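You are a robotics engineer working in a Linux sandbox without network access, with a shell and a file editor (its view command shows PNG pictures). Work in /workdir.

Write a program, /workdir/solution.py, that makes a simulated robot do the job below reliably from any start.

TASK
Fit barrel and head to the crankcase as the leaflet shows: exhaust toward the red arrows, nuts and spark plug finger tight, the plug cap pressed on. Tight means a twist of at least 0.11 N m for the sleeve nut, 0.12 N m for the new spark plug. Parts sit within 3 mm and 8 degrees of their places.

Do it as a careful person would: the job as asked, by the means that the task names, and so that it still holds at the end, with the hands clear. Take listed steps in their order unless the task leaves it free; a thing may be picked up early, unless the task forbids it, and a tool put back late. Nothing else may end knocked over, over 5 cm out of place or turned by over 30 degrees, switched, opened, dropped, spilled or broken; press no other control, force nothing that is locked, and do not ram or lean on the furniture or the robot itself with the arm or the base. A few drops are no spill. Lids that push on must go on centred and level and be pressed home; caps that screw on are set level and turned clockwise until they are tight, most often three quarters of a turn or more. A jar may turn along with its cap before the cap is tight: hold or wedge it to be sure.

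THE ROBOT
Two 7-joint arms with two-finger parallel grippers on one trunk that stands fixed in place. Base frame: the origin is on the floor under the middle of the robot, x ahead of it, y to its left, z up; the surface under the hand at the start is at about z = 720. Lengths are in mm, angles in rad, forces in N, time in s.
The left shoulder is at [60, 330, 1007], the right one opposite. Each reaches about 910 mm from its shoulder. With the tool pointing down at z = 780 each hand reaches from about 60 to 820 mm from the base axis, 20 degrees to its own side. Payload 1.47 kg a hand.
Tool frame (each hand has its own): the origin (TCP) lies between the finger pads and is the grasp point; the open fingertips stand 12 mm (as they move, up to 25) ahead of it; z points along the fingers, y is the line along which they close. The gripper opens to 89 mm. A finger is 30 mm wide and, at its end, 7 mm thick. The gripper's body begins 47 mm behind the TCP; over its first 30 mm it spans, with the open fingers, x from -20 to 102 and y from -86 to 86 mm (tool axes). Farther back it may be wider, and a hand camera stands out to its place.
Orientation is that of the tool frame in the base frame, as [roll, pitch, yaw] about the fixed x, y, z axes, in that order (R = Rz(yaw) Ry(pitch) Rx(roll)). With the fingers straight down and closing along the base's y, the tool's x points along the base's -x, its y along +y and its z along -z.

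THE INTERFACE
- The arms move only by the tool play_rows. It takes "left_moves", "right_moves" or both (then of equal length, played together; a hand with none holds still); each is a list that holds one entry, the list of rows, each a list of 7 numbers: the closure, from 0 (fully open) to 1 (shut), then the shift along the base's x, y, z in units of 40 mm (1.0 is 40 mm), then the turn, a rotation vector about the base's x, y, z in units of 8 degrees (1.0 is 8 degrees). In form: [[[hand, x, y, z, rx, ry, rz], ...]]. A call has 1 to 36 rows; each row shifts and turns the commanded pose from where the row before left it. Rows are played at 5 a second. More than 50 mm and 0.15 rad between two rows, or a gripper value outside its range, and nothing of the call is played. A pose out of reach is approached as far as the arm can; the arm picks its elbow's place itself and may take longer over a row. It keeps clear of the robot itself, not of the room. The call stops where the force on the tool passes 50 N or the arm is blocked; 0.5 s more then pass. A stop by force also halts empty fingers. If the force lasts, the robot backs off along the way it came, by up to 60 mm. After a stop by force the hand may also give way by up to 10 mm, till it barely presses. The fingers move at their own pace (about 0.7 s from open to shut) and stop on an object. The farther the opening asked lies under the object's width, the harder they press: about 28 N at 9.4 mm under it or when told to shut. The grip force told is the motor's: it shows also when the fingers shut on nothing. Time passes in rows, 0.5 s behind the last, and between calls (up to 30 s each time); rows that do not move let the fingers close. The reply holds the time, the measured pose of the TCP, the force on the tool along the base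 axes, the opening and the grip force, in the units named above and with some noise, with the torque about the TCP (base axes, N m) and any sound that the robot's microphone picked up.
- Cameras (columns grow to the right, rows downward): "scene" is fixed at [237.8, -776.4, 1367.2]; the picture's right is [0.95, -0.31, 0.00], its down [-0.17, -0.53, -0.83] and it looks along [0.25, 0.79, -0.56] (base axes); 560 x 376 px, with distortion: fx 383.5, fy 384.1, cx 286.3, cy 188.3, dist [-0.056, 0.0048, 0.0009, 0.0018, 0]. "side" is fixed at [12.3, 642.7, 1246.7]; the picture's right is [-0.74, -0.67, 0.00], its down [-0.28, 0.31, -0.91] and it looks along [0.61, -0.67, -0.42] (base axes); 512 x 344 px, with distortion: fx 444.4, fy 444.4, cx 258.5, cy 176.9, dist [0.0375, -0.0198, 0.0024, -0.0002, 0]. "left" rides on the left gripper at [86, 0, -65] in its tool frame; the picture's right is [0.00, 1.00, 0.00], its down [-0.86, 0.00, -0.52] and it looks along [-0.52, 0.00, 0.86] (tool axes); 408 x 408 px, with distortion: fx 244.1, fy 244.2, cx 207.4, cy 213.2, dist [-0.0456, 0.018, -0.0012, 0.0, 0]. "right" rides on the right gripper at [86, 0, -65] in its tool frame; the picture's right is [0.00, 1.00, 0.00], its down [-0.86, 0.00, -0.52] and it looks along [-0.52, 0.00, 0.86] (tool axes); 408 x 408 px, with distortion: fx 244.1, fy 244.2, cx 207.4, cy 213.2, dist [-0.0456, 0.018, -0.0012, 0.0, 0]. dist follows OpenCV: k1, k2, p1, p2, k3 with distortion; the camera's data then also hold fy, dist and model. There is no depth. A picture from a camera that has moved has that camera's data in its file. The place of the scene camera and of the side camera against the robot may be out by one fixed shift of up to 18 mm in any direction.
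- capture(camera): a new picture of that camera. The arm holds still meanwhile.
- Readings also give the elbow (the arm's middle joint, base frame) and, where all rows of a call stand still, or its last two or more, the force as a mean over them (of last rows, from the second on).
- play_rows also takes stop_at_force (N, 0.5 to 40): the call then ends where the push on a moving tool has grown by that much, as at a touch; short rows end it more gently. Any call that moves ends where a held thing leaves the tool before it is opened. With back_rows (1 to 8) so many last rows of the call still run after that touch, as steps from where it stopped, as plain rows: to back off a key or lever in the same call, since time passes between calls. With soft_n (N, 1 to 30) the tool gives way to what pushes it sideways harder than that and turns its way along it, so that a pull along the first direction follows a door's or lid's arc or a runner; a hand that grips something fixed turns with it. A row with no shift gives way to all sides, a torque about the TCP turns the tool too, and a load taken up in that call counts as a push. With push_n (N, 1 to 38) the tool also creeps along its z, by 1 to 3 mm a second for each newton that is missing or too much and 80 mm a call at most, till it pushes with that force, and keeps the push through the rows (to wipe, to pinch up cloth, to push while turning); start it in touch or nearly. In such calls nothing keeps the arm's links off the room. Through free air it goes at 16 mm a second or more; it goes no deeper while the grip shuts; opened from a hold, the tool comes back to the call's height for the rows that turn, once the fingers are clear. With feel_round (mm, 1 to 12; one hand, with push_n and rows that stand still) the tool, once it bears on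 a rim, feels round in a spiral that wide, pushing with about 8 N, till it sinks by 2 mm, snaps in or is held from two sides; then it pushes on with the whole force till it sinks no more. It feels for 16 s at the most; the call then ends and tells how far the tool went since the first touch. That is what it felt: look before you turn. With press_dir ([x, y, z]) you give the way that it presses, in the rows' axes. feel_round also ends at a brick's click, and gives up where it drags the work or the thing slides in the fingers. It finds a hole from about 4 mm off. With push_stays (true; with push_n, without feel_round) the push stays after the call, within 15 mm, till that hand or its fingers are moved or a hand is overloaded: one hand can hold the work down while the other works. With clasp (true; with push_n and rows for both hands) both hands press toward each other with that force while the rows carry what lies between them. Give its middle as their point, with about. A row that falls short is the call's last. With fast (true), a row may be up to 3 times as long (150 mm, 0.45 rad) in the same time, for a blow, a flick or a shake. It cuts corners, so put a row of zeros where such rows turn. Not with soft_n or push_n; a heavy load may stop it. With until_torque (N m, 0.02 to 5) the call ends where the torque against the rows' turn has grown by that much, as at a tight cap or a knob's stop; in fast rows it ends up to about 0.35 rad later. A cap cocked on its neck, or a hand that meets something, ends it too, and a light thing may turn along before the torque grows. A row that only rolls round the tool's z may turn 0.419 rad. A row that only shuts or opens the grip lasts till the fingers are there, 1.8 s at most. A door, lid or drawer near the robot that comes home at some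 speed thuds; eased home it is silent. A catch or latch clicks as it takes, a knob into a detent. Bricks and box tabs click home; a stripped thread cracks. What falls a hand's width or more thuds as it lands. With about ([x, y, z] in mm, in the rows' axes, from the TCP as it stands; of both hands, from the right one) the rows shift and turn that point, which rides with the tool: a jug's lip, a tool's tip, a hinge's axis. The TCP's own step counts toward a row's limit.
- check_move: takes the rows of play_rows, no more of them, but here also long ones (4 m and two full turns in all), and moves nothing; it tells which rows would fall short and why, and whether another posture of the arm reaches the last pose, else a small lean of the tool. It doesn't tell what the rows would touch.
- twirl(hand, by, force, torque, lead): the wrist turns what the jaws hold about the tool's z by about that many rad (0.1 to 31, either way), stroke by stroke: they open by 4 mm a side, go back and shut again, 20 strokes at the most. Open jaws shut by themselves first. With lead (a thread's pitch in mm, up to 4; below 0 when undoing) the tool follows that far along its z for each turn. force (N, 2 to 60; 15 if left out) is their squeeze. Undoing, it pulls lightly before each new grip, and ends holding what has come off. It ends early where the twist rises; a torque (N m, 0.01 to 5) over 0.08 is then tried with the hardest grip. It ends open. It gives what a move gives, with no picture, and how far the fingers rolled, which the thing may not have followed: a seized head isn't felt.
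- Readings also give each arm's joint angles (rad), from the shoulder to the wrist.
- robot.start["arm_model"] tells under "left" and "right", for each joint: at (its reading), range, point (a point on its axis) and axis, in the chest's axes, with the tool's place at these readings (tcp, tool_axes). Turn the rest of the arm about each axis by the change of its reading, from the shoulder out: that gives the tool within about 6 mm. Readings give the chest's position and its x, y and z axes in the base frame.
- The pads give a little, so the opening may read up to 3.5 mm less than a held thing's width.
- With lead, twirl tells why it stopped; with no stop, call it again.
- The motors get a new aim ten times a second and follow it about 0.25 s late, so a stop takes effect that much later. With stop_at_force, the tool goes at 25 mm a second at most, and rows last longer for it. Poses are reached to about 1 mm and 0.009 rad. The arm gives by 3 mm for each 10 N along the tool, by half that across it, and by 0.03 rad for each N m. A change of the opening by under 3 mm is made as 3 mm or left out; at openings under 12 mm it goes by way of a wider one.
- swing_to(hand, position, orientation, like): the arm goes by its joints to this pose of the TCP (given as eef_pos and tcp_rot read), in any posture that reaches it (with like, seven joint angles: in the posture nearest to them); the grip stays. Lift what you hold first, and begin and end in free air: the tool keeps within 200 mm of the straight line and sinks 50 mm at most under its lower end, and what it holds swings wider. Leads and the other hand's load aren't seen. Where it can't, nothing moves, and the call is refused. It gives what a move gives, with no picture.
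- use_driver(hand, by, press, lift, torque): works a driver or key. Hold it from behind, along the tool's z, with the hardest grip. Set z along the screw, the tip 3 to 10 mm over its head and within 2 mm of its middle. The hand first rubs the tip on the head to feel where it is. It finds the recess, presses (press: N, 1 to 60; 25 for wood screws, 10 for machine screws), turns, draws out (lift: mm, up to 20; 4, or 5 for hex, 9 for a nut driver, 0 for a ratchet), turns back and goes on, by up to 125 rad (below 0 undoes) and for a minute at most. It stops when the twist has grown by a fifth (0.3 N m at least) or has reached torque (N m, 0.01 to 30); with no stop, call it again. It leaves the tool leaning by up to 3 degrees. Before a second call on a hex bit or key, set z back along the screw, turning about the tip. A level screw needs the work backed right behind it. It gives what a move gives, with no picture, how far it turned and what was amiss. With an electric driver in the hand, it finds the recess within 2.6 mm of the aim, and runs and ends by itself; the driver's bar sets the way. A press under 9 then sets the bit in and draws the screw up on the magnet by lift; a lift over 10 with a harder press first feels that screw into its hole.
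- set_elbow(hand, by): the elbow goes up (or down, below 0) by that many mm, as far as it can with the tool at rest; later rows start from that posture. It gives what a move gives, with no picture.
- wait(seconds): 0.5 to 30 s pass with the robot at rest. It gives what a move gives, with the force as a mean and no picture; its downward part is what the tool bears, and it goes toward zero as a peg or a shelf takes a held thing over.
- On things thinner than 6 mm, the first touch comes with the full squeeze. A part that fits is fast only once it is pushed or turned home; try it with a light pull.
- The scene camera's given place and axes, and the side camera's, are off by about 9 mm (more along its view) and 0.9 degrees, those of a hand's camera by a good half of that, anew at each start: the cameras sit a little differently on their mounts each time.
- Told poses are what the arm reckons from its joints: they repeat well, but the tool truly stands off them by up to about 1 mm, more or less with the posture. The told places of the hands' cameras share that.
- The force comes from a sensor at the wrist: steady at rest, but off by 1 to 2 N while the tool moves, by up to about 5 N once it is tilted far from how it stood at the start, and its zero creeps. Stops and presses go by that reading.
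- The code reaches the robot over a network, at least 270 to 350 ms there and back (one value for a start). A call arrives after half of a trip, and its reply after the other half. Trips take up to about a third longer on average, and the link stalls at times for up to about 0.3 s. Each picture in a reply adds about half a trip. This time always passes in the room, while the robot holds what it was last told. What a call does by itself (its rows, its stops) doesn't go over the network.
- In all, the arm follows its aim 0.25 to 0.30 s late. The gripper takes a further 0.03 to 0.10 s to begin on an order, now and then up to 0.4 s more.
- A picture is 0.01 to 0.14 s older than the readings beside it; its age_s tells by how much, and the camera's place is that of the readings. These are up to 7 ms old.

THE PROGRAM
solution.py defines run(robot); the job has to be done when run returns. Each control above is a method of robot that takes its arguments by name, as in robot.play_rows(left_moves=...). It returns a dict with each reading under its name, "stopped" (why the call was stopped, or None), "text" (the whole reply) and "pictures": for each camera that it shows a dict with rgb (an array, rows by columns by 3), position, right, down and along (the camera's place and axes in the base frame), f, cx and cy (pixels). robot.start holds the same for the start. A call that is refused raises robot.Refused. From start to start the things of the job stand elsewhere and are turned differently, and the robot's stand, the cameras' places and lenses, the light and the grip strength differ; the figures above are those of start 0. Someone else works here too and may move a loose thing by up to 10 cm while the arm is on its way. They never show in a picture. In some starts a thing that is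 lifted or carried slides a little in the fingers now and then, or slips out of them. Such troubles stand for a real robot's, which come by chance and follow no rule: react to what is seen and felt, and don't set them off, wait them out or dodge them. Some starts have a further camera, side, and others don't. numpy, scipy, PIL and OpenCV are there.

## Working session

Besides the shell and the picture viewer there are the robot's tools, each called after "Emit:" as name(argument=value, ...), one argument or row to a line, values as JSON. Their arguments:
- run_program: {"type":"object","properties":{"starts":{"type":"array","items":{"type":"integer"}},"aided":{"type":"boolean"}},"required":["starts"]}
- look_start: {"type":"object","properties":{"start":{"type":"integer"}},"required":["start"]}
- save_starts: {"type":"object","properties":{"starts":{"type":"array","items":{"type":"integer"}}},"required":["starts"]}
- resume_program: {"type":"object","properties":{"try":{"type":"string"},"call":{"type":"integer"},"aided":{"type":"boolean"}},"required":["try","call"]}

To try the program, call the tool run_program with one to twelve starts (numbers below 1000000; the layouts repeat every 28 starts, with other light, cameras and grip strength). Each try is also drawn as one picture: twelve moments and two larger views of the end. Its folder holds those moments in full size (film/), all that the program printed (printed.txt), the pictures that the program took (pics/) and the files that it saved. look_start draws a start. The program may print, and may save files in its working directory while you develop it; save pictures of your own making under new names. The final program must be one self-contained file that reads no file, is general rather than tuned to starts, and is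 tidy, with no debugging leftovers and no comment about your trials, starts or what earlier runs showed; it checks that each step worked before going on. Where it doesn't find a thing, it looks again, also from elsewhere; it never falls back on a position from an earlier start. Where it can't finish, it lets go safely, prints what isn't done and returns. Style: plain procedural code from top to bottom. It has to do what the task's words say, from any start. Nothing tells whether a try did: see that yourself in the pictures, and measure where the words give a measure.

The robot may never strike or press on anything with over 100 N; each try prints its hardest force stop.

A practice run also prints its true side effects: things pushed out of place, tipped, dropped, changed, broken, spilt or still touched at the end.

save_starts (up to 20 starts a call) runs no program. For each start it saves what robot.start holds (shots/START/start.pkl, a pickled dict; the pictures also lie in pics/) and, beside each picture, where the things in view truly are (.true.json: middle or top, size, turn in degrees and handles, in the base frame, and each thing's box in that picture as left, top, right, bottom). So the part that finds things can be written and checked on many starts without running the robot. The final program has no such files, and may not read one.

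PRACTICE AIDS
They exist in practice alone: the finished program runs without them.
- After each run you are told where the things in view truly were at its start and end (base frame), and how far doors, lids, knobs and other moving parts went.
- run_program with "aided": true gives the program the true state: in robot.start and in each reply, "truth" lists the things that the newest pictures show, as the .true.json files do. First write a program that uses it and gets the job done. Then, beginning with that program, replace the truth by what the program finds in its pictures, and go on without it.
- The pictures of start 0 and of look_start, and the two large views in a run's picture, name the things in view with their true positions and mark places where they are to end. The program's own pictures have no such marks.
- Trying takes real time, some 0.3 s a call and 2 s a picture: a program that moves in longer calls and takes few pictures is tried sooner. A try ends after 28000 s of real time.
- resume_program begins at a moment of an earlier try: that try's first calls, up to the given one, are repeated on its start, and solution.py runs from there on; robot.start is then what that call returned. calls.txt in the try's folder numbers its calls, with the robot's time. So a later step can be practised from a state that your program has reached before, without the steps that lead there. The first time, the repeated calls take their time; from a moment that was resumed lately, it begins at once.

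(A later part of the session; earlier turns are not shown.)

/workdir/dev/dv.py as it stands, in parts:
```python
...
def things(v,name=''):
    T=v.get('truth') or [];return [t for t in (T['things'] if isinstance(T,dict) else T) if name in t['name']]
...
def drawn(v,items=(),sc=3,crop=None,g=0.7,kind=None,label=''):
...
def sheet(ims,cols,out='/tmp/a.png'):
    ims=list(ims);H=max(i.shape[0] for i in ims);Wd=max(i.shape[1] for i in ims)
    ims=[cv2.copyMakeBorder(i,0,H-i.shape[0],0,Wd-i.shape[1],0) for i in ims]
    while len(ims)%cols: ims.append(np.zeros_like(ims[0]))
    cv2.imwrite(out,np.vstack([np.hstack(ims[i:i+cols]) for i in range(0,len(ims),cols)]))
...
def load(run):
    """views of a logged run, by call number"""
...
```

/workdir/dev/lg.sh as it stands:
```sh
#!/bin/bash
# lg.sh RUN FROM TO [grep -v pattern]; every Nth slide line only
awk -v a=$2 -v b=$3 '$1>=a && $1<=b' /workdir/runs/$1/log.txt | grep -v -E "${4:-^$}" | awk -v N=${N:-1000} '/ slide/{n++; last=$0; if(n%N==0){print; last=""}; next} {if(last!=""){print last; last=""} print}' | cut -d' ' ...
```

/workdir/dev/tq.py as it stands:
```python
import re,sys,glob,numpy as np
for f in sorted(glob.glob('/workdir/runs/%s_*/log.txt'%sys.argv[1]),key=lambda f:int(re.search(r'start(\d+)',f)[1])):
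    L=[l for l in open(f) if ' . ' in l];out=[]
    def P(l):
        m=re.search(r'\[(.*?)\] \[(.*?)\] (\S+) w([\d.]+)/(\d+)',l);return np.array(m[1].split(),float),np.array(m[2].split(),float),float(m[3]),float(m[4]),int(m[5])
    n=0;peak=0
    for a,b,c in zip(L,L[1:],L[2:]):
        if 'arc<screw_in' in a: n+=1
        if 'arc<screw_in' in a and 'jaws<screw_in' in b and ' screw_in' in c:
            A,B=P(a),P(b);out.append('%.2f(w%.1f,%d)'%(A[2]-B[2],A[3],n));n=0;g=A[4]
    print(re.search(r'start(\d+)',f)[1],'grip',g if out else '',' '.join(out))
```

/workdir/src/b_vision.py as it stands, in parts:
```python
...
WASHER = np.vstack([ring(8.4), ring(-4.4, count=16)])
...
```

Emit:
run_program(
  starts=[121,126,116,132,128,129,136,133,125,134,139,131],
  aided=true,
)

```text
start 121: the program ran to its end; ended at 2152 s after 1105 calls; force stops 0; side effects: none; picture: runs/035_start121/film.png
truly, at the start (base frame, mm): base gasket middle [563.0, 110.0, 745.0], turned -90.0 degrees; cylinder barrel middle [396.0, 111.0, 773.0], turned 116.0 degrees; head gasket middle [563.0, 225.0, 745.0], turned -90.0 degrees; finned head middle [443.0, 240.0, 751.0], turned -90.0 degrees; washer middle [563.0, -235.0, 743.0], turned -90.0 degrees; washer middle [563.0, -285.0, 743.0], turned -90.0 degrees; washer middle [563.0, -335.0, 743.0], turned -90.0 degrees; washer middle [563.0, -385.0, 743.0], turned -90.0 degrees; sleeve nut middle [381.0, -174.0, 739.0], turned 59.0 degrees; sleeve nut middle [640.0, -74.0, 727.0], turned 15.0 degrees; sleeve nut middle [451.0, -424.0, 739.0], turned -58.0 degrees; sleeve nut middle [382.0, -294.0, 739.0], turned 95.0 degrees; new spark plug middle [337.0, -364.0, 742.0], turned 93.0 degrees; plug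 cap middle [381.0, -231.0, 742.0], turned 43.0 degrees; leaflet middle [742.0, 115.0, 995.0], turned -90.0 degrees; crankcase middle [493.0, -75.0, 835.0], turned -90.0 degrees
truly, at the end (base frame, mm): base gasket middle [493.0, -76.0, 829.0], turned -91.0 degrees; cylinder barrel middle [480.0, -75.0, 860.0], turned -91.0 degrees; head gasket middle [493.0, -75.0, 902.0], turned -89.0 degrees; finned head middle [494.0, -76.0, 922.0], turned -90.0 degrees; washer middle [520.0, -49.0, 918.0], turned -19.0 degrees; washer middle [466.0, -48.0, 918.0], turned -21.0 degrees; washer middle [466.0, -102.0, 918.0], turned 12.0 degrees; washer middle [520.0, -103.0, 918.0], turned 31.0 degrees; sleeve nut middle [520.0, -102.0, 936.0], turned -48.0 degrees; sleeve nut middle [466.0, -102.0, 936.0], turned 152.0 degrees; sleeve nut middle [466.0, -48.0, 936.0], turned -131.0 degrees; sleeve nut middle [520.0, -48.0, 936.0], turned 149.0 degrees; new spark plug middle [494.0, -76.0, 962.0], turned 98.0 degrees; plug cap middle [494.0, -76.0, 990.0], turned -121.0 degrees; old engine middle [686.0, 644.0, 852.0], turned -90.0 degrees; spark plug middle [641.0, 451.0, 926.0], turned -90.0 degrees

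start 126: the program ran to its end; ended at 1252 s after 724 calls; force stops 0; side effects: te washer3 is still touched; picture: runs/035_start126/film.png
truly, at the start (base frame, mm): base gasket middle [613.0, 260.0, 745.0], turned -90.0 degrees; cylinder barrel middle [408.0, 265.0, 773.0], turned 74.0 degrees; head gasket middle [613.0, 375.0, 745.0], turned -90.0 degrees; finned head middle [511.0, 422.0, 751.0], turned -176.0 degrees; washer middle [613.0, -85.0, 743.0], turned -90.0 degrees; washer middle [613.0, -135.0, 743.0], turned -90.0 degrees; washer middle [613.0, -185.0, 743.0], turned -90.0 degrees; washer middle [613.0, -235.0, 743.0], turned -90.0 degrees; sleeve nut middle [552.0, -196.0, 739.0], turned -79.0 degrees; sleeve nut middle [484.0, -151.0, 739.0], turned 90.0 degrees; sleeve nut middle [696.0, -31.0, 727.0], turned -22.0 degrees; sleeve nut middle [641.0, -278.0, 739.0], turned 64.0 degrees; new spark plug middle [611.0, -326.0, 731.0], turned -91.0 degrees; plug cap middle [565.0, -269.0, 742.0], turned 62.0 degrees; crankcase middle [543.0, 75.0, 835.0], turned -90.0 degrees; engine board middle [513.0, 75.0, 734.0], turned -90.0 degrees
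truly, at the end (base frame, mm): base gasket middle [543.0, 75.0, 829.0], turned -90.0 degrees; cylinder barrel middle [531.0, 75.0, 860.0], turned -90.0 degrees; head gasket middle [544.0, 75.0, 902.0], turned -90.0 degrees; finned head middle [544.0, 75.0, 922.0], turned 90.0 degrees; washer middle [571.0, 49.0, 918.0], turned -43.0 degrees; washer middle [570.0, 103.0, 918.0], turned -21.0 degrees; washer middle [251.0, -561.0, 1077.0], turned 155.0 degrees; sleeve nut middle [552.0, -196.0, 739.0], turned -67.0 degrees; sleeve nut middle [484.0, -151.0, 739.0], turned 76.0 degrees; sleeve nut middle [696.0, -31.0, 727.0], turned -22.0 degrees; sleeve nut middle [641.0, -278.0, 739.0], turned 50.0 degrees; new spark plug middle [611.0, -327.0, 730.0], turned -90.0 degrees; plug cap middle [563.0, -267.0, 742.0], turned 131.0 degrees; clutch cover middle [506.0, -617.0, 740.0], turned -90.0 degrees
721: Stopped: the washer could not be fitted. Not done: washer, nut, nut, nut, nut, plug, cap.

start 116: the program ran to its end; ended at 2900 s after 1378 calls; force stops 0; side effects: none; picture: runs/035_start116/film.png
truly, at the start (base frame, mm): base gasket middle [763.0, 210.0, 745.0], turned -90.0 degrees; cylinder barrel middle [553.0, 157.0, 773.0], turned 4.0 degrees; head gasket middle [763.0, 325.0, 745.0], turned -90.0 degrees; finned head middle [601.0, 364.0, 751.0], turned -16.0 degrees; washer middle [763.0, -185.0, 743.0], turned -90.0 degrees; washer middle [763.0, -235.0, 743.0], turned -90.0 degrees; washer middle [763.0, -285.0, 743.0], turned -90.0 degrees; sleeve nut middle [575.0, -314.0, 739.0], turned -31.0 degrees; sleeve nut middle [571.0, -140.0, 739.0], turned 20.0 degrees; sleeve nut middle [838.0, -187.0, 734.0],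 turned 0.0 degrees; sleeve nut middle [667.0, -129.0, 739.0], turned 146.0 degrees; new spark plug middle [558.0, 35.0, 742.0], turned -153.0 degrees; plug cap middle [690.0, -250.0, 742.0], turned 59.0 degrees; clutch cover middle [656.0, -667.0, 740.0], turned -90.0 degrees
truly, at the end (base frame, mm): base gasket middle [695.0, 20.0, 834.0], turned -92.0 degrees; cylinder barrel middle [681.0, 22.0, 865.0], turned -93.0 degrees; head gasket middle [692.0, 22.0, 907.0], turned -93.0 degrees; finned head middle [691.0, 23.0, 927.0], turned -93.0 degrees; sleeve nut middle [665.0, 51.0, 939.0], turned 135.0 degrees; sleeve nut middle [719.0, 50.0, 941.0], turned -178.0 degrees; sleeve nut middle [663.0, -2.0, 941.0], turned 121.0 degrees; sleeve nut middle [717.0, -4.0, 943.0], turned 138.0 degrees; new spark plug middle [690.0, 24.0, 967.0], turned -136.0 degrees; plug cap middle [688.0, -249.0, 742.0], turned 148.0 degrees
1374: Stopped: the plug could not be fitted. Not done: plug, cap.

start 132: the program ran to its end; ended at 1906 s after 1004 calls; force stops 0; side effects: none; picture: runs/035_start132/film.png
truly, at the start (base frame, mm): base gasket middle [713.0, 110.0, 745.0], turned -90.0 degrees; cylinder barrel middle [576.0, 105.0, 773.0], turned -90.0 degrees; head gasket middle [713.0, 225.0, 745.0], turned -90.0 degrees; finned head middle [511.0, 246.0, 751.0], turned -143.0 degrees; washer middle [713.0, -235.0, 743.0], turned -90.0 degrees; washer middle [713.0, -285.0, 743.0], turned -90.0 degrees; washer middle [713.0, -335.0, 743.0], turned -90.0 degrees; washer middle [713.0, -385.0, 743.0], turned -90.0 degrees; sleeve nut middle [748.0, -165.0, 739.0], turned 79.0 degrees; sleeve nut middle [584.0, -377.0, 739.0],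 turned 179.0 degrees; sleeve nut middle [485.0, -230.0, 739.0], turned -63.0 degrees; sleeve nut middle [685.0, -462.0, 739.0], turned -113.0 degrees; new spark plug middle [521.0, -305.0, 742.0], turned -6.0 degrees; plug cap middle [614.0, -343.0, 742.0], turned -28.0 degrees; crankcase middle [643.0, -75.0, 835.0], turned -90.0 degrees; engine board middle [613.0, -75.0, 734.0], turned -90.0 degrees
truly, at the end (base frame, mm): base gasket middle [643.0, -75.0, 829.0], turned -90.0 degrees; cylinder barrel middle [631.0, -75.0, 860.0], turned -90.0 degrees; head gasket middle [643.0, -75.0, 902.0], turned -91.0 degrees; finned head middle [643.0, -75.0, 922.0], turned 89.0 degrees; washer middle [617.0, -48.0, 918.0], turned -137.0 degrees; washer middle [670.0, -48.0, 918.0], turned 43.0 degrees; washer middle [616.0, -102.0, 918.0], turned -106.0 degrees; washer middle [670.0, -102.0, 918.0], turned -88.0 degrees; sleeve nut middle [670.0, -48.0, 936.0], turned -161.0 degrees; sleeve nut middle [670.0, -102.0, 936.0], turned 130.0 degrees; sleeve nut middle [616.0, -102.0, 936.0], turned -163.0 degrees; sleeve nut middle [616.0, -48.0, 936.0], turned 109.0 degrees; new spark plug middle [643.0, -75.0, 962.0], turned 126.0 degrees; plug cap middle [643.0, -75.0, 990.0], turned 110.0 degrees

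start 128: the program ran to its end; ended at 1040 s after 592 calls; force stops 0; side effects: none; picture: runs/035_start128/film.png
truly, at the start (base frame, mm): base gasket middle [563.0, 210.0, 745.0], turned -90.0 degrees; cylinder barrel middle [425.0, 205.0, 773.0], turned -90.0 degrees; head gasket middle [563.0, 325.0, 745.0], turned -90.0 degrees; finned head middle [423.0, 368.0, 751.0], turned -84.0 degrees; washer middle [563.0, -135.0, 743.0], turned -90.0 degrees; washer middle [563.0, -185.0, 743.0], turned -90.0 degrees; washer middle [563.0, -235.0, 743.0], turned -90.0 degrees; washer middle [563.0, -285.0, 743.0], turned -90.0 degrees; sleeve nut middle [605.0, -111.0, 739.0], turned -89.0 degrees; sleeve nut middle [456.0, -300.0, 739.0], turned 3.0 degrees; sleeve nut middle [497.0, -358.0, 739.0], turned 156.0 degrees; sleeve nut middle [639.0, -230.0, 734.0], turned 0.0 degrees; new spark plug middle [339.0, -51.0, 742.0], turned 88.0 degrees; plug cap middle [392.0, -38.0, 742.0], turned -8.0 degrees; crankcase middle [493.0, 25.0, 835.0], turned -90.0 degrees; leaflet middle [742.0, 215.0, 995.0], turned -90.0 degrees
truly, at the end (base frame, mm): base gasket middle [493.0, 25.0, 829.0], turned -90.0 degrees; cylinder barrel middle [480.0, 25.0, 860.0], turned -90.0 degrees; head gasket middle [493.0, 26.0, 902.0], turned -90.0 degrees; finned head middle [494.0, 25.0, 922.0], turned -90.0 degrees; washer middle [521.0, 51.0, 918.0], turned -45.0 degrees; washer middle [466.0, 51.0, 918.0], turned 31.0 degrees; washer middle [521.0, -2.0, 918.0], turned -151.0 degrees; washer middle [459.0, 82.0, 743.0], turned -102.0 degrees; sleeve nut middle [605.0, -111.0, 739.0], turned -81.0 degrees; sleeve nut middle [456.0, -300.0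, 739.0], turned -2.0 degrees; sleeve nut middle [497.0, -358.0, 739.0], turned 160.0 degrees; sleeve nut middle [642.0, -230.0, 734.0], turned 0.0 degrees; new spark plug middle [339.0, -51.0, 742.0], turned 88.0 degrees; plug cap middle [394.0, -36.0, 742.0], turned 39.0 degrees; spark plug middle [641.0, 551.0, 926.0], turned -90.0 degrees; clutch cover middle [456.0, -667.0, 740.0], turned -90.0 degrees
590: Stopped: the washer could not be fitted. Not done: washer, nut, nut, nut, nut, plug, cap.

start 129: the program ran to its end; ended at 2460 s after 1232 calls; force stops 0; side effects: none; picture: runs/035_start129/film.png
truly, at the start (base frame, mm): base gasket middle [713.0, 160.0, 745.0], turned -90.0 degrees; cylinder barrel middle [545.0, 147.0, 773.0], turned -11.0 degrees; head gasket middle [713.0, 275.0, 745.0], turned -90.0 degrees; finned head middle [562.0, 292.0, 751.0], turned 70.0 degrees; washer middle [713.0, -185.0, 743.0], turned -90.0 degrees; washer middle [713.0, -235.0, 743.0], turned -90.0 degrees; washer middle [713.0, -285.0, 743.0], turned -90.0 degrees; washer middle [713.0, -335.0, 743.0], turned -90.0 degrees; sleeve nut middle [515.0, -274.0, 739.0], turned 84.0 degrees; sleeve nut middle [632.0, -137.0, 739.0], turned -83.0 degrees; sleeve nut middle [588.0, -378.0, 739.0], turned 95.0 degrees; sleeve nut middle [683.0, -373.0, 739.0], turned 110.0 degrees; new spark plug middle [720.0, -378.0, 742.0], turned 102.0 degrees; plug cap middle [626.0, -402.0, 742.0], turned 34.0 degrees; crankcase middle [643.0, -25.0, 835.0], turned -90.0 degrees
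truly, at the end (base frame, mm): base gasket middle [643.0, -25.0, 829.0], turned -91.0 degrees; cylinder barrel middle [631.0, -25.0, 860.0], turned -91.0 degrees; head gasket middle [644.0, -25.0, 902.0], turned -90.0 degrees; finned head middle [643.0, -25.0, 922.0], turned 88.0 degrees; sleeve nut middle [670.0, -52.0, 936.0], turned 130.0 degrees; sleeve nut middle [617.0, 2.0, 936.0], turned -145.0 degrees; sleeve nut middle [616.0, -52.0, 936.0], turned 116.0 degrees; sleeve nut middle [671.0, 2.0, 936.0], turned 124.0 degrees; new spark plug middle [643.0, -25.0, 962.0], turned 135.0 degrees; plug cap middle [625.0, -400.0, 742.0], turned 122.0 degrees
1230: Stopped: the plug could not be fitted. Not done: plug, cap.

start 136: the program ran to its end; ended at 1871 s after 958 calls; force stops 0; side effects: none; picture: runs/035_start136/film.png
truly, at the start (base frame, mm): base gasket middle [613.0, 160.0, 745.0], turned -90.0 degrees; cylinder barrel middle [424.0, 155.0, 773.0], turned -90.0 degrees; head gasket middle [613.0, 275.0, 745.0], turned -90.0 degrees; finned head middle [434.0, 320.0, 751.0], turned 177.0 degrees; washer middle [613.0, -185.0, 743.0], turned -90.0 degrees; washer middle [613.0, -235.0, 743.0], turned -90.0 degrees; washer middle [613.0, -285.0, 743.0], turned -90.0 degrees; washer middle [613.0, -335.0, 743.0], turned -90.0 degrees; sleeve nut middle [483.0, -179.0, 739.0], turned 30.0 degrees; sleeve nut middle [439.0, -130.0, 739.0], turned -145.0 degrees; sleeve nut middle [672.0, -22.0, 739.0], turned 20.0 degrees; sleeve nut middle [460.0, -388.0, 739.0], turned 20.0 degrees; new spark plug middle [510.0, -307.0, 742.0], turned -128.0 degrees; plug cap middle [384.0, -94.0, 742.0], turned -47.0 degrees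; leaflet middle [792.0, 165.0, 995.0], turned -90.0 degrees; crankcase middle [543.0, -25.0, 835.0], turned -90.0 degrees
truly, at the end (base frame, mm): base gasket middle [543.0, -25.0, 829.0], turned -90.0 degrees; cylinder barrel middle [530.0, -25.0, 860.0], turned -90.0 degrees; head gasket middle [543.0, -25.0, 902.0], turned -90.0 degrees; finned head middle [544.0, -25.0, 922.0], turned 90.0 degrees; washer middle [570.0, 2.0, 918.0], turned -96.0 degrees; washer middle [516.0, 2.0, 918.0], turned -35.0 degrees; washer middle [569.0, -52.0, 918.0], turned 14.0 degrees; washer middle [516.0, -52.0, 918.0], turned 25.0 degrees; sleeve nut middle [516.0, 2.0, 936.0], turned 113.0 degrees; sleeve nut middle [570.0, -52.0, 936.0], turned 107.0 degrees; sleeve nut middle [570.0, 2.0, 936.0], turned 113.0 degrees; sleeve nut middle [516.0, -52.0, 936.0], turned 107.0 degrees; new spark plug middle [544.0, -25.0, 962.0], turned 105.0 degrees; plug cap middle [544.0, -25.0, 990.0], turned 107.0 degrees

start 133: the program ran to its end; ended at 3254 s after 1663 calls; force stops 0; side effects: none; picture: runs/035_start133/film.png
truly, at the start (base frame, mm): base gasket middle [563.0, 210.0, 745.0], turned -90.0 degrees; cylinder barrel middle [426.0, 205.0, 773.0], turned -90.0 degrees; head gasket middle [563.0, 325.0, 745.0], turned -90.0 degrees; finned head middle [383.0, 395.0, 751.0], turned 1.0 degrees; washer middle [563.0, -135.0, 743.0], turned -90.0 degrees; washer middle [563.0, -185.0, 743.0], turned -90.0 degrees; washer middle [563.0, -235.0, 743.0], turned -90.0 degrees; washer middle [563.0, -285.0, 743.0], turned -90.0 degrees; sleeve nut middle [591.0, -351.0, 739.0], turned 110.0 degrees; sleeve nut middle [363.0, -307.0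, 739.0], turned 133.0 degrees; sleeve nut middle [363.0, -119.0, 739.0], turned 1.0 degrees; sleeve nut middle [635.0, -43.0, 736.0], turned -2.0 degrees; new spark plug middle [364.0, 107.0, 742.0], turned 171.0 degrees; plug cap middle [334.0, 53.0, 742.0], turned -40.0 degrees; crankcase middle [493.0, 25.0, 835.0], turned -90.0 degrees; leaflet middle [735.0, 225.0, 995.0], turned -92.0 degrees
truly, at the end (base frame, mm): base gasket middle [493.0, 25.0, 829.0], turned -91.0 degrees; cylinder barrel middle [480.0, 25.0, 860.0], turned -91.0 degrees; head gasket middle [493.0, 26.0, 902.0], turned -91.0 degrees; finned head middle [493.0, 25.0, 922.0], turned -91.0 degrees; washer middle [477.0, -577.0, 729.0], turned 91.0 degrees; washer middle [520.0, -2.0, 918.0], turned -114.0 degrees; washer middle [520.0, 51.0, 918.0], turned -93.0 degrees; sleeve nut middle [520.0, -2.0, 936.0], turned -135.0 degrees; sleeve nut middle [520.0, 52.0, 936.0], turned 111.0 degrees; sleeve nut middle [466.0, 52.0, 936.0], turned 112.0 degrees; sleeve nut middle [466.0, -2.0, 934.0], turned 42.0 degrees; new spark plug middle [493.0, 25.0, 962.0], turned 116.0 degrees; plug cap middle [493.0, 25.0, 990.0], turned 109.0 degrees; spark plug middle [641.0, 551.0, 926.0], turned -90.0 degrees

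start 125: the program ran to its end; ended at 2077 s after 1086 calls; force stops 0; side effects: none; picture: runs/035_start125/film.png
truly, at the start (base frame, mm): base gasket middle [663.0, 110.0, 745.0], turned -90.0 degrees; cylinder barrel middle [537.0, 153.0, 773.0], turned -107.0 degrees; head gasket middle [663.0, 225.0, 745.0], turned -90.0 degrees; finned head middle [469.0, 286.0, 751.0], turned 82.0 degrees; washer middle [663.0, -235.0, 743.0], turned -90.0 degrees; washer middle [663.0, -285.0, 743.0], turned -90.0 degrees; washer middle [663.0, -335.0, 743.0], turned -90.0 degrees; washer middle [663.0, -385.0, 743.0], turned -90.0 degrees; sleeve nut middle [702.0, -282.0, 739.0], turned -91.0 degrees; sleeve nut middle [492.0, -232.0, 739.0], turned 89.0 degrees; sleeve nut middle [434.0, -89.0, 739.0], turned -72.0 degrees; sleeve nut middle [712.0, -174.0, 739.0], turned -77.0 degrees; new spark plug middle [538.0, -428.0, 742.0], turned -175.0 degrees; plug cap middle [586.0, -191.0, 742.0], turned 164.0 degrees; crankcase middle [593.0, -75.0, 835.0], turned -90.0 degrees; leaflet middle [842.0, 115.0, 995.0], turned -90.0 degrees
truly, at the end (base frame, mm): base gasket middle [594.0, -76.0, 829.0], turned -90.0 degrees; cylinder barrel middle [581.0, -76.0, 860.0], turned -90.0 degrees; head gasket middle [593.0, -75.0, 902.0], turned -90.0 degrees; finned head middle [594.0, -76.0, 922.0], turned 90.0 degrees; washer middle [621.0, -103.0, 918.0], turned -65.0 degrees; washer middle [566.0, -102.0, 918.0], turned -80.0 degrees; washer middle [621.0, -49.0, 918.0], turned -1.0 degrees; washer middle [567.0, -49.0, 918.0], turned 30.0 degrees; sleeve nut middle [567.0, -103.0, 936.0], turned -161.0 degrees; sleeve nut middle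 [567.0, -49.0, 936.0], turned 51.0 degrees; sleeve nut middle [621.0, -103.0, 936.0], turned -161.0 degrees; sleeve nut middle [621.0, -49.0, 936.0], turned -137.0 degrees; new spark plug middle [594.0, -76.0, 962.0], turned 97.0 degrees; plug cap middle [594.0, -76.0, 990.0], turned -166.0 degrees

start 134: the program ran to its end; ended at 2239 s after 1147 calls; force stops 0; side effects: none; picture: runs/035_start134/film.png
truly, at the start (base frame, mm): base gasket middle [663.0, 110.0, 745.0], turned -90.0 degrees; cylinder barrel middle [526.0, 105.0, 773.0], turned -90.0 degrees; head gasket middle [663.0, 225.0, 745.0], turned -90.0 degrees; finned head middle [552.0, 220.0, 751.0], turned -100.0 degrees; washer middle [663.0, -235.0, 743.0], turned -90.0 degrees; washer middle [663.0, -285.0, 743.0], turned -90.0 degrees; washer middle [663.0, -335.0, 743.0], turned -90.0 degrees; washer middle [663.0, -385.0, 743.0], turned -90.0 degrees; sleeve nut middle [528.0, -337.0, 739.0], turned -40.0 degrees; sleeve nut middle [447.0, 17.0, 739.0], turned -146.0 degrees; sleeve nut middle [694.0, -297.0, 739.0], turned -64.0 degrees; sleeve nut middle [500.0, -376.0, 739.0], turned -74.0 degrees; new spark plug middle [430.0, -117.0, 742.0], turned 131.0 degrees; plug cap middle [493.0, -416.0, 742.0], turned -84.0 degrees; crankcase middle [593.0, -75.0, 835.0], turned -90.0 degrees; engine board middle [563.0, -75.0, 734.0], turned -90.0 degrees
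truly, at the end (base frame, mm): base gasket middle [594.0, -75.0, 829.0], turned -90.0 degrees; cylinder barrel middle [581.0, -74.0, 860.0], turned -91.0 degrees; head gasket middle [593.0, -75.0, 902.0], turned -90.0 degrees; finned head middle [594.0, -75.0, 922.0], turned 90.0 degrees; washer middle [567.0, -48.0, 918.0], turned -28.0 degrees; washer middle [621.0, -48.0, 918.0], turned -14.0 degrees; washer middle [621.0, -102.0, 918.0], turned -14.0 degrees; washer middle [567.0, -102.0, 918.0], turned -27.0 degrees; sleeve nut middle [621.0, -102.0, 936.0], turned 17.0 degrees; sleeve nut middle [567.0, -102.0, 936.0], turned 109.0 degrees; sleeve nut middle [567.0, -48.0, 936.0], turned 95.0 degrees; sleeve nut middle [621.0, -48.0, 936.0], turned 66.0 degrees; new spark plug middle [594.0, -75.0, 962.0], turned 112.0 degrees; plug cap middle [594.0, -75.0, 990.0], turned 109.0 degrees

start 139: the program ran to its end; ended at 2006 s after 1034 calls; force stops 0; side effects: none; picture: runs/035_start139/film.png
truly, at the start (base frame, mm): base gasket middle [663.0, 10.0, 745.0], turned -90.0 degrees; cylinder barrel middle [466.0, 13.0, 773.0], turned 12.0 degrees; head gasket middle [663.0, 125.0, 745.0], turned -90.0 degrees; finned head middle [539.0, 193.0, 751.0], turned 14.0 degrees; washer middle [663.0, -335.0, 743.0], turned -90.0 degrees; washer middle [663.0, -385.0, 743.0], turned -90.0 degrees; washer middle [663.0, -435.0, 743.0], turned -90.0 degrees; washer middle [663.0, -485.0, 743.0], turned -90.0 degrees; sleeve nut middle [690.0, -298.0, 739.0], turned 156.0 degrees; sleeve nut middle [534.0, -550.0, 739.0], turned -157.0 degrees; sleeve nut middle [618.0, -314.0, 739.0], turned 27.0 degrees; sleeve nut middle [647.0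, -534.0, 739.0], turned 25.0 degrees; new spark plug middle [573.0, -326.0, 742.0], turned 58.0 degrees; plug cap middle [571.0, -384.0, 742.0], turned -48.0 degrees; crankcase middle [593.0, -175.0, 835.0], turned -90.0 degrees; engine board middle [563.0, -175.0, 734.0], turned -90.0 degrees
truly, at the end (base frame, mm): base gasket middle [594.0, -175.0, 829.0], turned -90.0 degrees; cylinder barrel middle [581.0, -175.0, 860.0], turned -90.0 degrees; head gasket middle [594.0, -175.0, 902.0], turned -90.0 degrees; finned head middle [594.0, -175.0, 922.0], turned -91.0 degrees; washer middle [620.0, -203.0, 918.0], turned -65.0 degrees; washer middle [566.0, -148.0, 918.0], turned -17.0 degrees; washer middle [567.0, -202.0, 918.0], turned -81.0 degrees; washer middle [620.0, -148.0, 918.0], turned -106.0 degrees; sleeve nut middle [620.0, -148.0, 936.0], turned 139.0 degrees; sleeve nut middle [566.0, -148.0, 936.0], turned 78.0 degrees; sleeve nut middle [566.0, -202.0, 936.0], turned -60.0 degrees; sleeve nut middle [620.0, -202.0, 936.0], turned 136.0 degrees; new spark plug middle [594.0, -175.0, 962.0], turned 142.0 degrees; plug cap middle [594.0, -175.0, 990.0], turned 78.0 degrees

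start 131: the program ran to its end; ended at 1822 s after 950 calls; force stops 0; side effects: none; picture: runs/035_start131/film.png
truly, at the start (base frame, mm): base gasket middle [563.0, 210.0, 745.0], turned -90.0 degrees; cylinder barrel middle [399.0, 214.0, 773.0], turned 63.0 degrees; head gasket middle [563.0, 325.0, 745.0], turned -90.0 degrees; finned head middle [436.0, 382.0, 751.0], turned 171.0 degrees; washer middle [563.0, -135.0, 743.0], turned -90.0 degrees; washer middle [563.0, -185.0, 743.0], turned -90.0 degrees; washer middle [563.0, -235.0, 743.0], turned -90.0 degrees; washer middle [563.0, -285.0, 743.0], turned -90.0 degrees; sleeve nut middle [398.0, -273.0, 739.0], turned 67.0 degrees; sleeve nut middle [459.0, -193.0, 739.0], turned -114.0 degrees; sleeve nut middle [607.0, -106.0, 739.0], turned -89.0 degrees; sleeve nut middle [388.0, -148.0, 739.0], turned 41.0 degrees; new spark plug middle [361.0, -189.0, 742.0], turned 171.0 degrees; plug cap middle [476.0, -320.0, 742.0], turned -18.0 degrees; leaflet middle [742.0, 215.0, 995.0], turned -90.0 degrees; crankcase middle [493.0, 25.0, 835.0], turned -90.0 degrees
truly, at the end (base frame, mm): base gasket middle [494.0, 25.0, 829.0], turned -90.0 degrees; cylinder barrel middle [481.0, 25.0, 860.0], turned -91.0 degrees; head gasket middle [494.0, 24.0, 902.0], turned -90.0 degrees; finned head middle [494.0, 25.0, 922.0], turned 90.0 degrees; sleeve nut middle [467.0, 52.0, 936.0], turned 111.0 degrees; sleeve nut middle [521.0, 52.0, 936.0], turned -125.0 degrees; sleeve nut middle [521.0, -2.0, 936.0], turned -115.0 degrees; sleeve nut middle [467.0, -2.0, 936.0], turned -115.0 degrees; new spark plug middle [494.0, 25.0, 962.0], turned -103.0 degrees; plug cap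 middle [494.0, 25.0, 990.0], turned 108.0 degrees; clutch cover middle [456.0, -667.0, 740.0], turned -90.0 degrees; spark plug middle [641.0, 551.0, 926.0], turned -90.0 degrees
```

```bash
cd /workdir; for s in 126 128 133 129 116 121 132 136 125 134 139 131; do echo "== $s"; grep -E "TROUBLE|CRASH" runs/035_start$s/log.txt | cut -d' ' -f1,4- | cut -c1-135 | uniq -f1 -c | head -14; done; python dev/tq.py 035
```

```text
== 126
      1 341 the right hand is held up settle<feel_on<put_on
      6 400 the washer did not go on feel_on<put_on
      3 717 the washer cannot be fitted in this grip put_on
      1 721 the washer could not be fitted run
      1 722 no room to lay the washer down lay_down<finish
== 128
      1 356 the washer did not go on feel_on<put_on
      1 404 the washer does not show in its place run
     10 452 no way to take the washer plan_shifting
      1 590 the washer could not be fitted run
== 133
      7 387 the washer did not go on feel_on<put_on
      1 760 the right hand did not get where it was sent (stopped in row 1 (right hand): the held thing left the tool; the commanded pose is no
      1 798 the washer does not show in its place run
      3 1590 swing_to was refused: it found no way there; nothing moved travel<look_at<examine_rod
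== 129
      1 384 the nut is not where it was examine_rod
      1 622 the nut did not get tight screw_in
      1 825 the right arm did not get where it was sent (stopped (right hand): the held thing left the tool; the commanded pose is now the meas
      1 1030 the plug did not get tight screw_in
      1 1054 the plug is not where it was examine_rod
      1 1089 no plug was found run
      4 1103 no pose from which to look at [ 799. -421.  742.] look_at<examine_rod
      1 1103 the plug is not where it was examine_rod
      4 1118 no pose from which to look at [ 799. -418.  742.] look_at<examine_rod
      1 1118 the plug is not where it was examine_rod
      4 1132 no pose from which to look at [ 802. -419.  742.] look_at<examine_rod
      1 1132 the plug is not where it was examine_rod
      4 1149 no pose from which to look at [ 799. -422.  742.] look_at<examine_rod
      1 1149 the plug is not where it was examine_rod
== 116
      1 396 the nut is not where it was take
      3 605 swing_to was refused: it found no way there; nothing moved travel<put_on
      1 1103 the plug is not in the fingers screw_in
      1 1142 no pose from which to look at [ 845. -394.  742.] look_at<examine_rod
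      1 1148 the plug is not where it was examine_rod
      1 1157 the left arm did not get where it was sent (None) travel<look_at<survey<recover
      4 1182 no pose from which to look at [ 850. -376.  742.] look_at<examine_rod
      1 1182 the plug is not where it was examine_rod
      1 1190 the left arm did not get where it was sent (None) travel<look_at<survey<recover
      1 1216 no plug was found run
      1 1223 the left arm did not get where it was sent (None) travel<look_at<survey<recover
      4 1252 no pose from which to look at [ 848. -381.  742.] look_at<examine_rod
      1 1252 the plug is not where it was examine_rod
      4 1267 no pose from which to look at [ 850. -373.  742.] look_at<examine_rod
== 121
      1 397 the right arm did not get where it was sent (stopped (right hand): the held thing left the tool; the commanded pose is now the meas
      3 904 swing_to was refused: it found no way there; nothing moved travel<look_at<examine_rod
== 132
      1 174 the left arm did not get where it was sent (stopped (left hand): the held thing left the tool; the commanded pose is now the measur
      1 431 swing_to was refused: it found no way there; nothing moved travel<put_on
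== 136
      1 638 swing_to was refused: it found no way there; nothing moved travel<put_on
== 125
      1 89 the right hand did not get where it was sent (stopped in row 5 (right hand): the held thing left the tool; the commanded pose is now
      1 160 the head gasket is not where it was take
      1 538 swing_to was refused: it found no way there; nothing moved travel<put_on
      1 618 the right hand did not get where it was sent (stopped in row 3 (right hand): the held thing left the tool; the commanded pose is no
      2 910 swing_to was refused: it found no way there; nothing moved travel<put_on
== 134
      1 205 the head did not slide down put_on
      1 398 the fingers did not get hold of the nut take
      1 458 the nut is not in the fingers screw_in
      1 499 the fingers did not get hold of the nut take
== 139
== 131
      1 348 the washer did not go on feel_on<put_on
116 grip 28 0.24(w14.4,112) 0.19(w16.0,103) 0.24(w14.4,58) 0.21(w14.4,46)
121 grip 23 0.20(w14.4,26) 0.16(w15.2,24) 0.16(w15.2,55) 0.22(w14.8,30) 0.20(w20.8,26)
125 grip 28 0.22(w14.4,33) 0.22(w14.4,30) 0.18(w16.0,29) 0.23(w14.4,44) 0.24(w23.9,23)
126 grip  
128 grip  
129 grip 29 0.18(w15.1,54) 0.19(w15.1,65) 0.22(w14.7,43) 0.23(w15.1,34)
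131 grip 21 0.13(w15.1,28) 0.17(w15.1,24) 0.11(w15.1,58) 0.14(w15.1,22) 0.22(w20.9,15)
132 grip 28 0.20(w15.2,35) 0.20(w14.0,35) 0.15(w15.2,32) 0.19(w15.2,44) 0.33(w23.6,23)
133 grip 22 0.22(w14.8,78) 0.20(w14.8,147) 0.12(w15.1,31) 0.21(w14.8,64) 0.30(w22.9,22)
134 grip 28 0.19(w14.3,22) 0.21(w14.3,36) 0.15(w15.2,37) 0.22(w14.9,51) 0.20(w20.8,26)
136 grip 26 0.18(w15.2,23) 0.18(w15.2,30) 0.22(w15.2,34) 0.21(w14.8,20) 0.31(w20.8,33)
139 grip 28 0.21(w14.7,43) 0.23(w14.7,51) 0.22(w14.7,63) 0.23(w14.4,37) 0.50(w21.3,37)
```

```bash
cd /workdir; N=1000 W=150 dev/lg.sh 035_start126 326 365 "look_at|travel"; echo; N=1000 W=150 dev/lg.sh 035_start133 318 345 "look_at|travel"
```

```text
329 r [514.3 43.7 955.9] [-0.3 -0.7 3.6] 0.05 w16.4/28 slide<feel_on 
330 r [513.5 43.4 956.2] [0.1 -0.4 2.6] 0.06 w16.4/28 feel_on<put_on  row 2 : it sank and bears again, or is held from two sides
331 r [513.3 43.2 968.4] [0.5 -0.3 -0.4] 0.06 w16.4/28 feel_on<put_on 
332 look r feel_on<put_on 
332 fit light 1 [544 75.2 902.8] by [0.4 0.5 0] [0 0 0] 0.28 engine_offset
333 r [514.1 44.3 959.4] [0.1 -2.3 -0.9] 0.07 w16.4/28 settle<feel_on 
334 r [514.1 44.3 959.4] [-1.8 -4.6 -0.2] 0.07 w16.4/27 settle<feel_on 
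335 r [514 44.4 959.3] [-2 -4.8 -0.1] 0.06 w16.4/28 settle<feel_on 
336 r [514 44.4 959.3] [-2.8 -7.8 0.5] 0.04 w16.4/29 settle<feel_on 
337 r [514.1 44.5 959.2] [-4.3 -8.3 0] 0.07 w16.4/28 settle<feel_on 
338 r [514.1 44.4 959.2] [-4 -9.3 0.1] 0.05 w16.4/28 settle<feel_on 
339 r [514.1 44.5 959.2] [-4.2 -11 -0.9] 0.07 w16.4/28 settle<feel_on 
340 r [514.1 44.6 959.2] [-4.1 -10.9 -0.6] 0.07 w16.4/28 settle<feel_on 
341 r [514.1 45 959] [-5.1 -11.8 -1.6] 0.06 w16.4/28 settle<feel_on 
341 TROUBLE the right hand is held up settle<feel_on<put_on
342 r [514.2 45.1 959] [-5.1 -11.8 -1.5] 0.06 w16.4/28 get_clear<recover 
343 r [515.1 52.4 975.3] [0.6 -0.6 -0.5] 0.06 w16.4/28 get_clear<recover 
344 look r measure_load<measure_load<put_on 
344 load washer [517.4 56.3 957.5] tilt 1 by [0 0 0] [0 0 0] 0.25 0.37 TRUE [-0.4 -0.3 -2.5] 13
346 look r measure_load<measure_load<feel_on 
346 load washer [516.6 48 954.2] tilt 0 by [0 0 0] [0 0 0] 0.31 0.43 TRUE [0.4 0 -2.2] 13
346 fit light 1 [544.4 75.7 902.8] by [0.8 1 0] [0 0 0] 0.37 engine_offset
347 r [514.7 44.2 959.8] [1 -1 -0.4] 0.08 w16.4/28 settle<feel_on 
348 r [514.6 44.6 959.7] [0.5 -0.6 -0.4] 0.07 w16.4/28 settle<feel_on 
349 r [515.4 45 960.2] [-0.2 -1.5 0.5] 0.07 w16.4/28 settle<feel_on 
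350 r [515.2 44.8 960.1] [0.1 -1.2 1.1] 0.05 w16.4/28 settle<feel_on 
358 r [514.8 44.3 956.1] [-0.8 -1.5 5] 0.07 w16.4/28 slide<feel_on 
359 r [514.9 38.4 958.9] [0.3 -0.5 2.6] 0.07 w16.4/28 feel_on<put_on 
360 r [514.2 38.3 966.9] [0.8 -0.6 -0.6] 0.06 w16.4/28 feel_on<put_on 
361 look r feel_on<put_on 
361 fit light 1 [544.2 75.5 902.8] by [0.6 0.9 0] [0 0 0] 0.35 engine_offset
362 r [516.7 44.5 959.6] [0.8 -0.4 -0.1] 0.07 w16.4/28 settle<feel_on 
363 r [515.9 44.5 960] [0.8 -0.6 -0.5] 0.08 w16.4/28 settle<feel_on 

318 r [466 51.4 974.6] [-0.5 -0.1 0.6] 0.04 w25.5/0 let_go 
322 DONE washer cpu 18
323 r [494.1 23.2 1000.5] [-0.5 0.3 1] 0.06 w28.4/0 jaws<take 
327 look r take 
327 fit steel 1 [562.9 -184.8 743.6] by [-0.6 -0.1 0] [0 0 0] 0.50 take
328 r [563.3 -184.8 782] [-0.2 0.1 1.2] 0.04 w28.4/0 settle<take 
330 r [563.4 -184.6 764] [-0.5 0.1 1.2] 0.04 w28.4/0 slide<take 
331 r [563.4 -184.6 764.1] [-0.4 0.1 1.3] 0.04 w16.5/22 jaws<take 
332 r [562.9 -184.6 787.6] [-0.4 0.2 0.7] 0.03 w16.5/22 take 
333 look r measure_load<measure_load<put_on 
333 load washer [562.7 -185 767.1] tilt 0 by [-0.1 0 0] [0 0 0] 0.62 0.79 TRUE [0.3 0 -0.1] 0
338 look r measure_load<measure_load<feel_on 
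338 load washer [467.2 -1.8 956.7] tilt 5 by [1.2 1.1 3.3] [-3.7 4.3 0] 0.17 0.62 TRUE [-1.2 -1.2 -3.7] 1
338 fit light 1 [493.1 25 902.8] by [0.5 0.3 0] [0 0 0] 0.52 engine_offset
339 r [463.6 -3.9 959.3] [0 0.6 1.6] 0.05 w16.5/22 settle<feel_on 
340 r [463.8 -4 959] [0.2 0.4 1.6] 0.04 w16.5/23 settle<feel_on 
```

```bash
cd /workdir; for s in 126 133 128 131; do echo == $s; awk '$1>=300 && $1<=480' runs/035_start$s/log.txt | grep -E "load washer|DONE|TROUBLE|row [0-9] :|feel_on<put_on  " | cut -d' ' -f1,3- | cut -c1-140 | head -24; done
```

```text
== 126
302 DONE washer cpu 19
313 load washer [612.7 -234.8 770.4] tilt 18 by [0.2 1.3 2.4] [16.9 -4.5 0] 0.34 0.66 TRUE [0.3 -0.2 -3.4] 0
319 load washer [515.9 48.1 953.5] tilt 0 by [0 0 0] [0 0 0] 0.45 0.46 TRUE [0.1 0.9 -2.5] 18
330 . r [513.5 43.4 956.2] [0.1 -0.4 2.6] 0.06 w16.4/28 feel_on<put_on  row 2 : it sank and bears again, or is held from two sides
341 TROUBLE the right hand is held up settle<feel_on<put_on
344 load washer [517.4 56.3 957.5] tilt 1 by [0 0 0] [0 0 0] 0.25 0.37 TRUE [-0.4 -0.3 -2.5] 13
346 load washer [516.6 48 954.2] tilt 0 by [0 0 0] [0 0 0] 0.31 0.43 TRUE [0.4 0 -2.2] 13
372 . r [513.8 43.7 956.2] [0 0 2.6] 0.07 w16.4/28 feel_on<put_on  row 2 : it sank and bears again, or is held from two sides
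380 . r [513.6 44.6 956.1] [0 -1.8 2.4] 0.06 w16.4/27 feel_on<put_on  row 2 : it sank and bears again, or is held from two sides
390 . r [513.7 44.6 956.1] [0.3 -1 2.6] 0.07 w16.4/27 feel_on<put_on  row 2 : it sank and bears again, or is held from two sides
399 . r [513.8 44.6 956.3] [0.2 -1.1 2.5] 0.04 w16.4/28 feel_on<put_on  row 2 : it sank and bears again, or is held from two sides
400 TROUBLE the washer did not go on feel_on<put_on
403 load washer [515.4 47.9 953] tilt 0 by [0 0 0] [0 0 0] 0.31 0.38 TRUE [-0.4 0.1 -2] 1
407 load washer [516.6 47.2 954] tilt 0 by [0.1 -0.2 -0.1] [0 0 0] 0.66 0.66 TRUE [-0.6 -0.2 -2] 2
428 . r [512.5 44.5 956.1] [0.3 -1 2.4] 0.06 w16.4/28 feel_on<put_on  row 2 : it sank and bears again, or is held from two sides
439 . r [512.9 45.6 956] [1.3 -1.3 2.8] 0.07 w16.4/27 feel_on<put_on  row 2 : it sank and bears again, or is held from two sides
449 . r [512.8 45.5 955.9] [0.9 0.2 2.7] 0.05 w16.4/28 feel_on<put_on  row 2 : it sank and bears again, or is held from two sides
458 . r [512.5 44.8 956.3] [0.5 -0.4 2.6] 0.07 w16.4/28 feel_on<put_on  row 2 : it sank and bears again, or is held from two sides
459 TROUBLE the washer did not go on feel_on<put_on
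462 load washer [515.4 47 953.6] tilt 1 by [0 0 0] [0 0 0] 0.41 0.62 TRUE [0.6 1 -1.6] 4
466 load washer [516.9 46.6 954] tilt 0 by [0 0 0] [0 0 0] 0.24 0.38 TRUE [0.1 1.4 -1] 4
477 . r [513.2 44 956] [0 -0.9 2.4] 0.06 w16.4/28 feel_on<put_on  row 2 : it sank and bears again, or is held from two sides
== 133
322 DONE washer cpu 18
333 load washer [562.7 -185 767.1] tilt 0 by [-0.1 0 0] [0 0 0] 0.62 0.79 TRUE [0.3 0 -0.1] 0
338 load washer [467.2 -1.8 956.7] tilt 5 by [1.2 1.1 3.3] [-3.7 4.3 0] 0.17 0.62 TRUE [-1.2 -1.2 -3.7] 1
348 . r [465.2 -3 955.8] [-0.2 -0.4 4.3] 0.03 w16.5/22 feel_on<put_on  row 2 : it sank and bears again, or is held from two sides
355 . r [464.7 -3.6 955.3] [0 0.6 3.9] 0.04 w16.5/22 feel_on<put_on  row 2 : it sank and bears again, or is held from two sides
363 . r [464.8 -2.8 955.7] [0.5 -0.2 3.9] 0.04 w16.5/22 feel_on<put_on  row 2 : it sank and bears again, or is held from two sides
374 . r [464.6 -3.4 955.6] [-0.1 -0.5 3.7] 0.03 w16.5/22 feel_on<put_on  row 2 : it sank and bears again, or is held from two sides
386 . r [464.5 -3.6 955.6] [0 0.3 3.7] 0.03 w16.5/22 feel_on<put_on  row 2 : it sank and bears again, or is held from two sides
387 TROUBLE the washer did not go on feel_on<put_on
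390 load washer [466.8 -1.4 954] tilt 1 by [0 0 0] [0 0 0] 0.41 0.50 TRUE [-0.8 -1.6 -4] 16
392 load washer [465.4 -2 953.8] tilt 0 by [0 0 0] [0 0 0] 0.45 0.59 TRUE [-0.4 -1 -3.8] 16
399 . r [464.8 -2.9 955.7] [0 -0.2 3.9] 0.03 w16.5/22 feel_on<put_on  row 2 : it sank and bears again, or is held from two sides
407 . r [464.6 -3.1 955.5] [0.2 -0.7 3.7] 0.03 w16.5/22 feel_on<put_on  row 2 : it sank and bears again, or is held from two sides
416 . r [464.7 -3.6 955.6] [0.4 -0.4 3.8] 0.04 w16.5/22 feel_on<put_on  row 2 : it sank and bears again, or is held from two sides
425 . r [464.4 -3.3 955.3] [0.6 -0.3 3.8] 0.03 w16.5/22 feel_on<put_on  row 2 : it sank and bears again, or is held from two sides
432 . r [464.4 -2.5 955.5] [1.4 -0.5 3.7] 0.04 w16.5/22 feel_on<put_on  row 2 : it sank and bears again, or is held from two sides
433 TROUBLE the washer did not go on feel_on<put_on
436 load washer [466.6 -0.7 953.7] tilt 0 by [0 0 0] [0 0 0] 0.38 0.55 TRUE [-0.6 -1.3 -2.7] 18
440 load washer [465.1 -2.3 953.6] tilt 0 by [0 0 0] [0 0 0] 0.24 0.43 TRUE [-1.1 -1.7 -3.6] 19
448 . r [465.4 -3.4 955.4] [-0.3 0.2 4.2] 0.03 w16.5/22 feel_on<put_on  row 2 : it sank and bears again, or is held from two sides
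458 . r [465 -3.4 955.3] [0.4 -0.2 4.1] 0.04 w16.5/22 feel_on<put_on  row 2 : it sank and bears again, or is held from two sides
471 . r [464.8 -3.3 955.4] [0.5 -0.7 4] 0.04 w16.5/22 feel_on<put_on  row 2 : it sank and bears again, or is held from two sides
== 128
302 . r [464.3 49.7 956.3] [-0.5 0.9 2.6] 0.00 w16.4/28 feel_on<put_on  row 2 : it sank and bears again, or is held from two sides
312 . r [464.7 50.1 956.2] [0.4 0.1 3] 0.01 w16.4/28 feel_on<put_on  row 2 : it sank and bears again, or is held from two sides
321 . r [464 49.7 956.3] [-0.4 0.6 2.9] 0.01 w16.4/28 feel_on<put_on  row 2 : it sank and bears again, or is held from two sides
344 . r [464.1 50.7 956.3] [0.3 0.7 3.1] 0.01 w16.4/28 feel_on<put_on  row 2 : it sank and bears again, or is held from two sides
355 . r [464.8 50.8 956.4] [-0.2 0.1 3.1] 0.00 w16.4/28 feel_on<put_on  row 2 : it sank and bears again, or is held from two sides
356 TROUBLE the washer did not go on feel_on<put_on
359 load washer [467.1 52.7 953.5] tilt 1 by [0 0 0] [0 0 0] 0.57 0.69 TRUE [-0.1 -0.7 -3.5] 5
364 load washer [466.5 49.9 955.2] tilt 9 by [0.9 -1.3 1.8] [-8.1 -4.7 0.1] 0.47 0.82 TRUE [-0.5 2.1 -4.2] 6
384 . r [466.2 50.6 957.1] [-0.8 0.2 3.1] 0.00 w16.4/28 feel_on<put_on  row 2 : it sank and bears again, or is held from two sides
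404 TROUBLE the washer does not show in its place run
430 load washer [562.6 -184.8 767.1] tilt 0 by [0 0 0] [0 0 0] 0.47 0.53 TRUE [0.4 -1.2 -1.1] 0
435 load washer [466.5 51.3 954.5] tilt 0 by [-0.3 -0.2 0.4] [-0.1 0.2 0] 0.73 0.86 TRUE [1.5 0.7 -0.5] 0
452 DONE washer cpu 25
452 TROUBLE no way to take the washer plan_shifting
465 TROUBLE no way to take the washer plan_shifting
476 TROUBLE no way to take the washer plan_shifting
== 131
303 . r [462.5 51.6 956.1] [-0.4 -1.2 2.9] 0.02 w16.9/22 feel_on<put_on  row 2 : it sank and bears again, or is held from two sides
313 . r [462.7 51.7 956.2] [0.4 -0.8 2.7] 0.02 w16.9/22 feel_on<put_on  row 2 : it sank and bears again, or is held from two sides
326 . r [462.8 51.7 955.9] [-0.2 -0.9 3] 0.04 w16.9/22 feel_on<put_on  row 2 : it sank and bears again, or is held from two sides
338 . r [462.7 53.3 955.9] [0.7 -0.2 3.4] 0.03 w16.9/21 feel_on<put_on  row 2 : it sank and bears again, or is held from two sides
347 . r [463.6 51.5 955.9] [0.7 -0.4 3.3] 0.03 w16.9/22 feel_on<put_on  row 2 : it sank and bears again, or is held from two sides
348 TROUBLE the washer did not go on feel_on<put_on
351 load washer [466.4 50.6 953.7] tilt 1 by [0 0 0] [0 0 0] 0.34 0.52 TRUE [-0.4 0.4 -2.7] 2
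355 load washer [466.3 51.6 953.2] tilt 0 by [-0.1 0.2 0.2] [-0.1 -0.2 0] 0.66 0.79 TRUE [-0.3 0.4 -2.2] 3
362 . r [463.3 52.5 955.2] [0 -1 3.4] 0.04 w16.9/22 feel_on<put_on  row 2 : it sank and bears again, or is held from two sides
369 DONE washer cpu 19
383 load washer [562.1 -186.8 767.6] tilt 0 by [0 0 0] [0 0 0] 0.40 0.57 TRUE [0.9 1.8 -0.6] 0
388 load washer [467 -2.7 953] tilt 0 by [0 0.1 -0.1] [-0.1 0.3 0] 0.73 0.79 TRUE [1 0.7 0] 0
409 DONE washer cpu 20
```

```bash
cd /workdir; cat > /tmp/t15.py <<'EOF'
exec(open('/workdir/dev/dv.py').read())
ims=[]
for s,cs in ((126,None),(133,None),(128,None),(131,None)):
    V=load('035_start%d'%s)
    c0={126:315,133:333,128:305,131:297}[s]
    L=[c for c,v in V.items() if c>=c0-8 and v['held'] and v['held']['kind']=='washer'][:5]
    for c in L:
        v=V[c];p,R=v['tool'];h=v['held'];P=p+R@h['p'];t=min(things(v,'washer'),key=lambda t:np.linalg.norm(t['centre']-P))
        ims.append(drawn(v,[(WASHER,P,R@h['R'])],sc=4,crop=(38,),label='%d %d dz%.1f t%d'%(s,c,t['centre'][2]+.8-P[2],t['tilt'])))
sheet(ims,5)
EOF
python /tmp/t15.py
```

```text
(no output)
```

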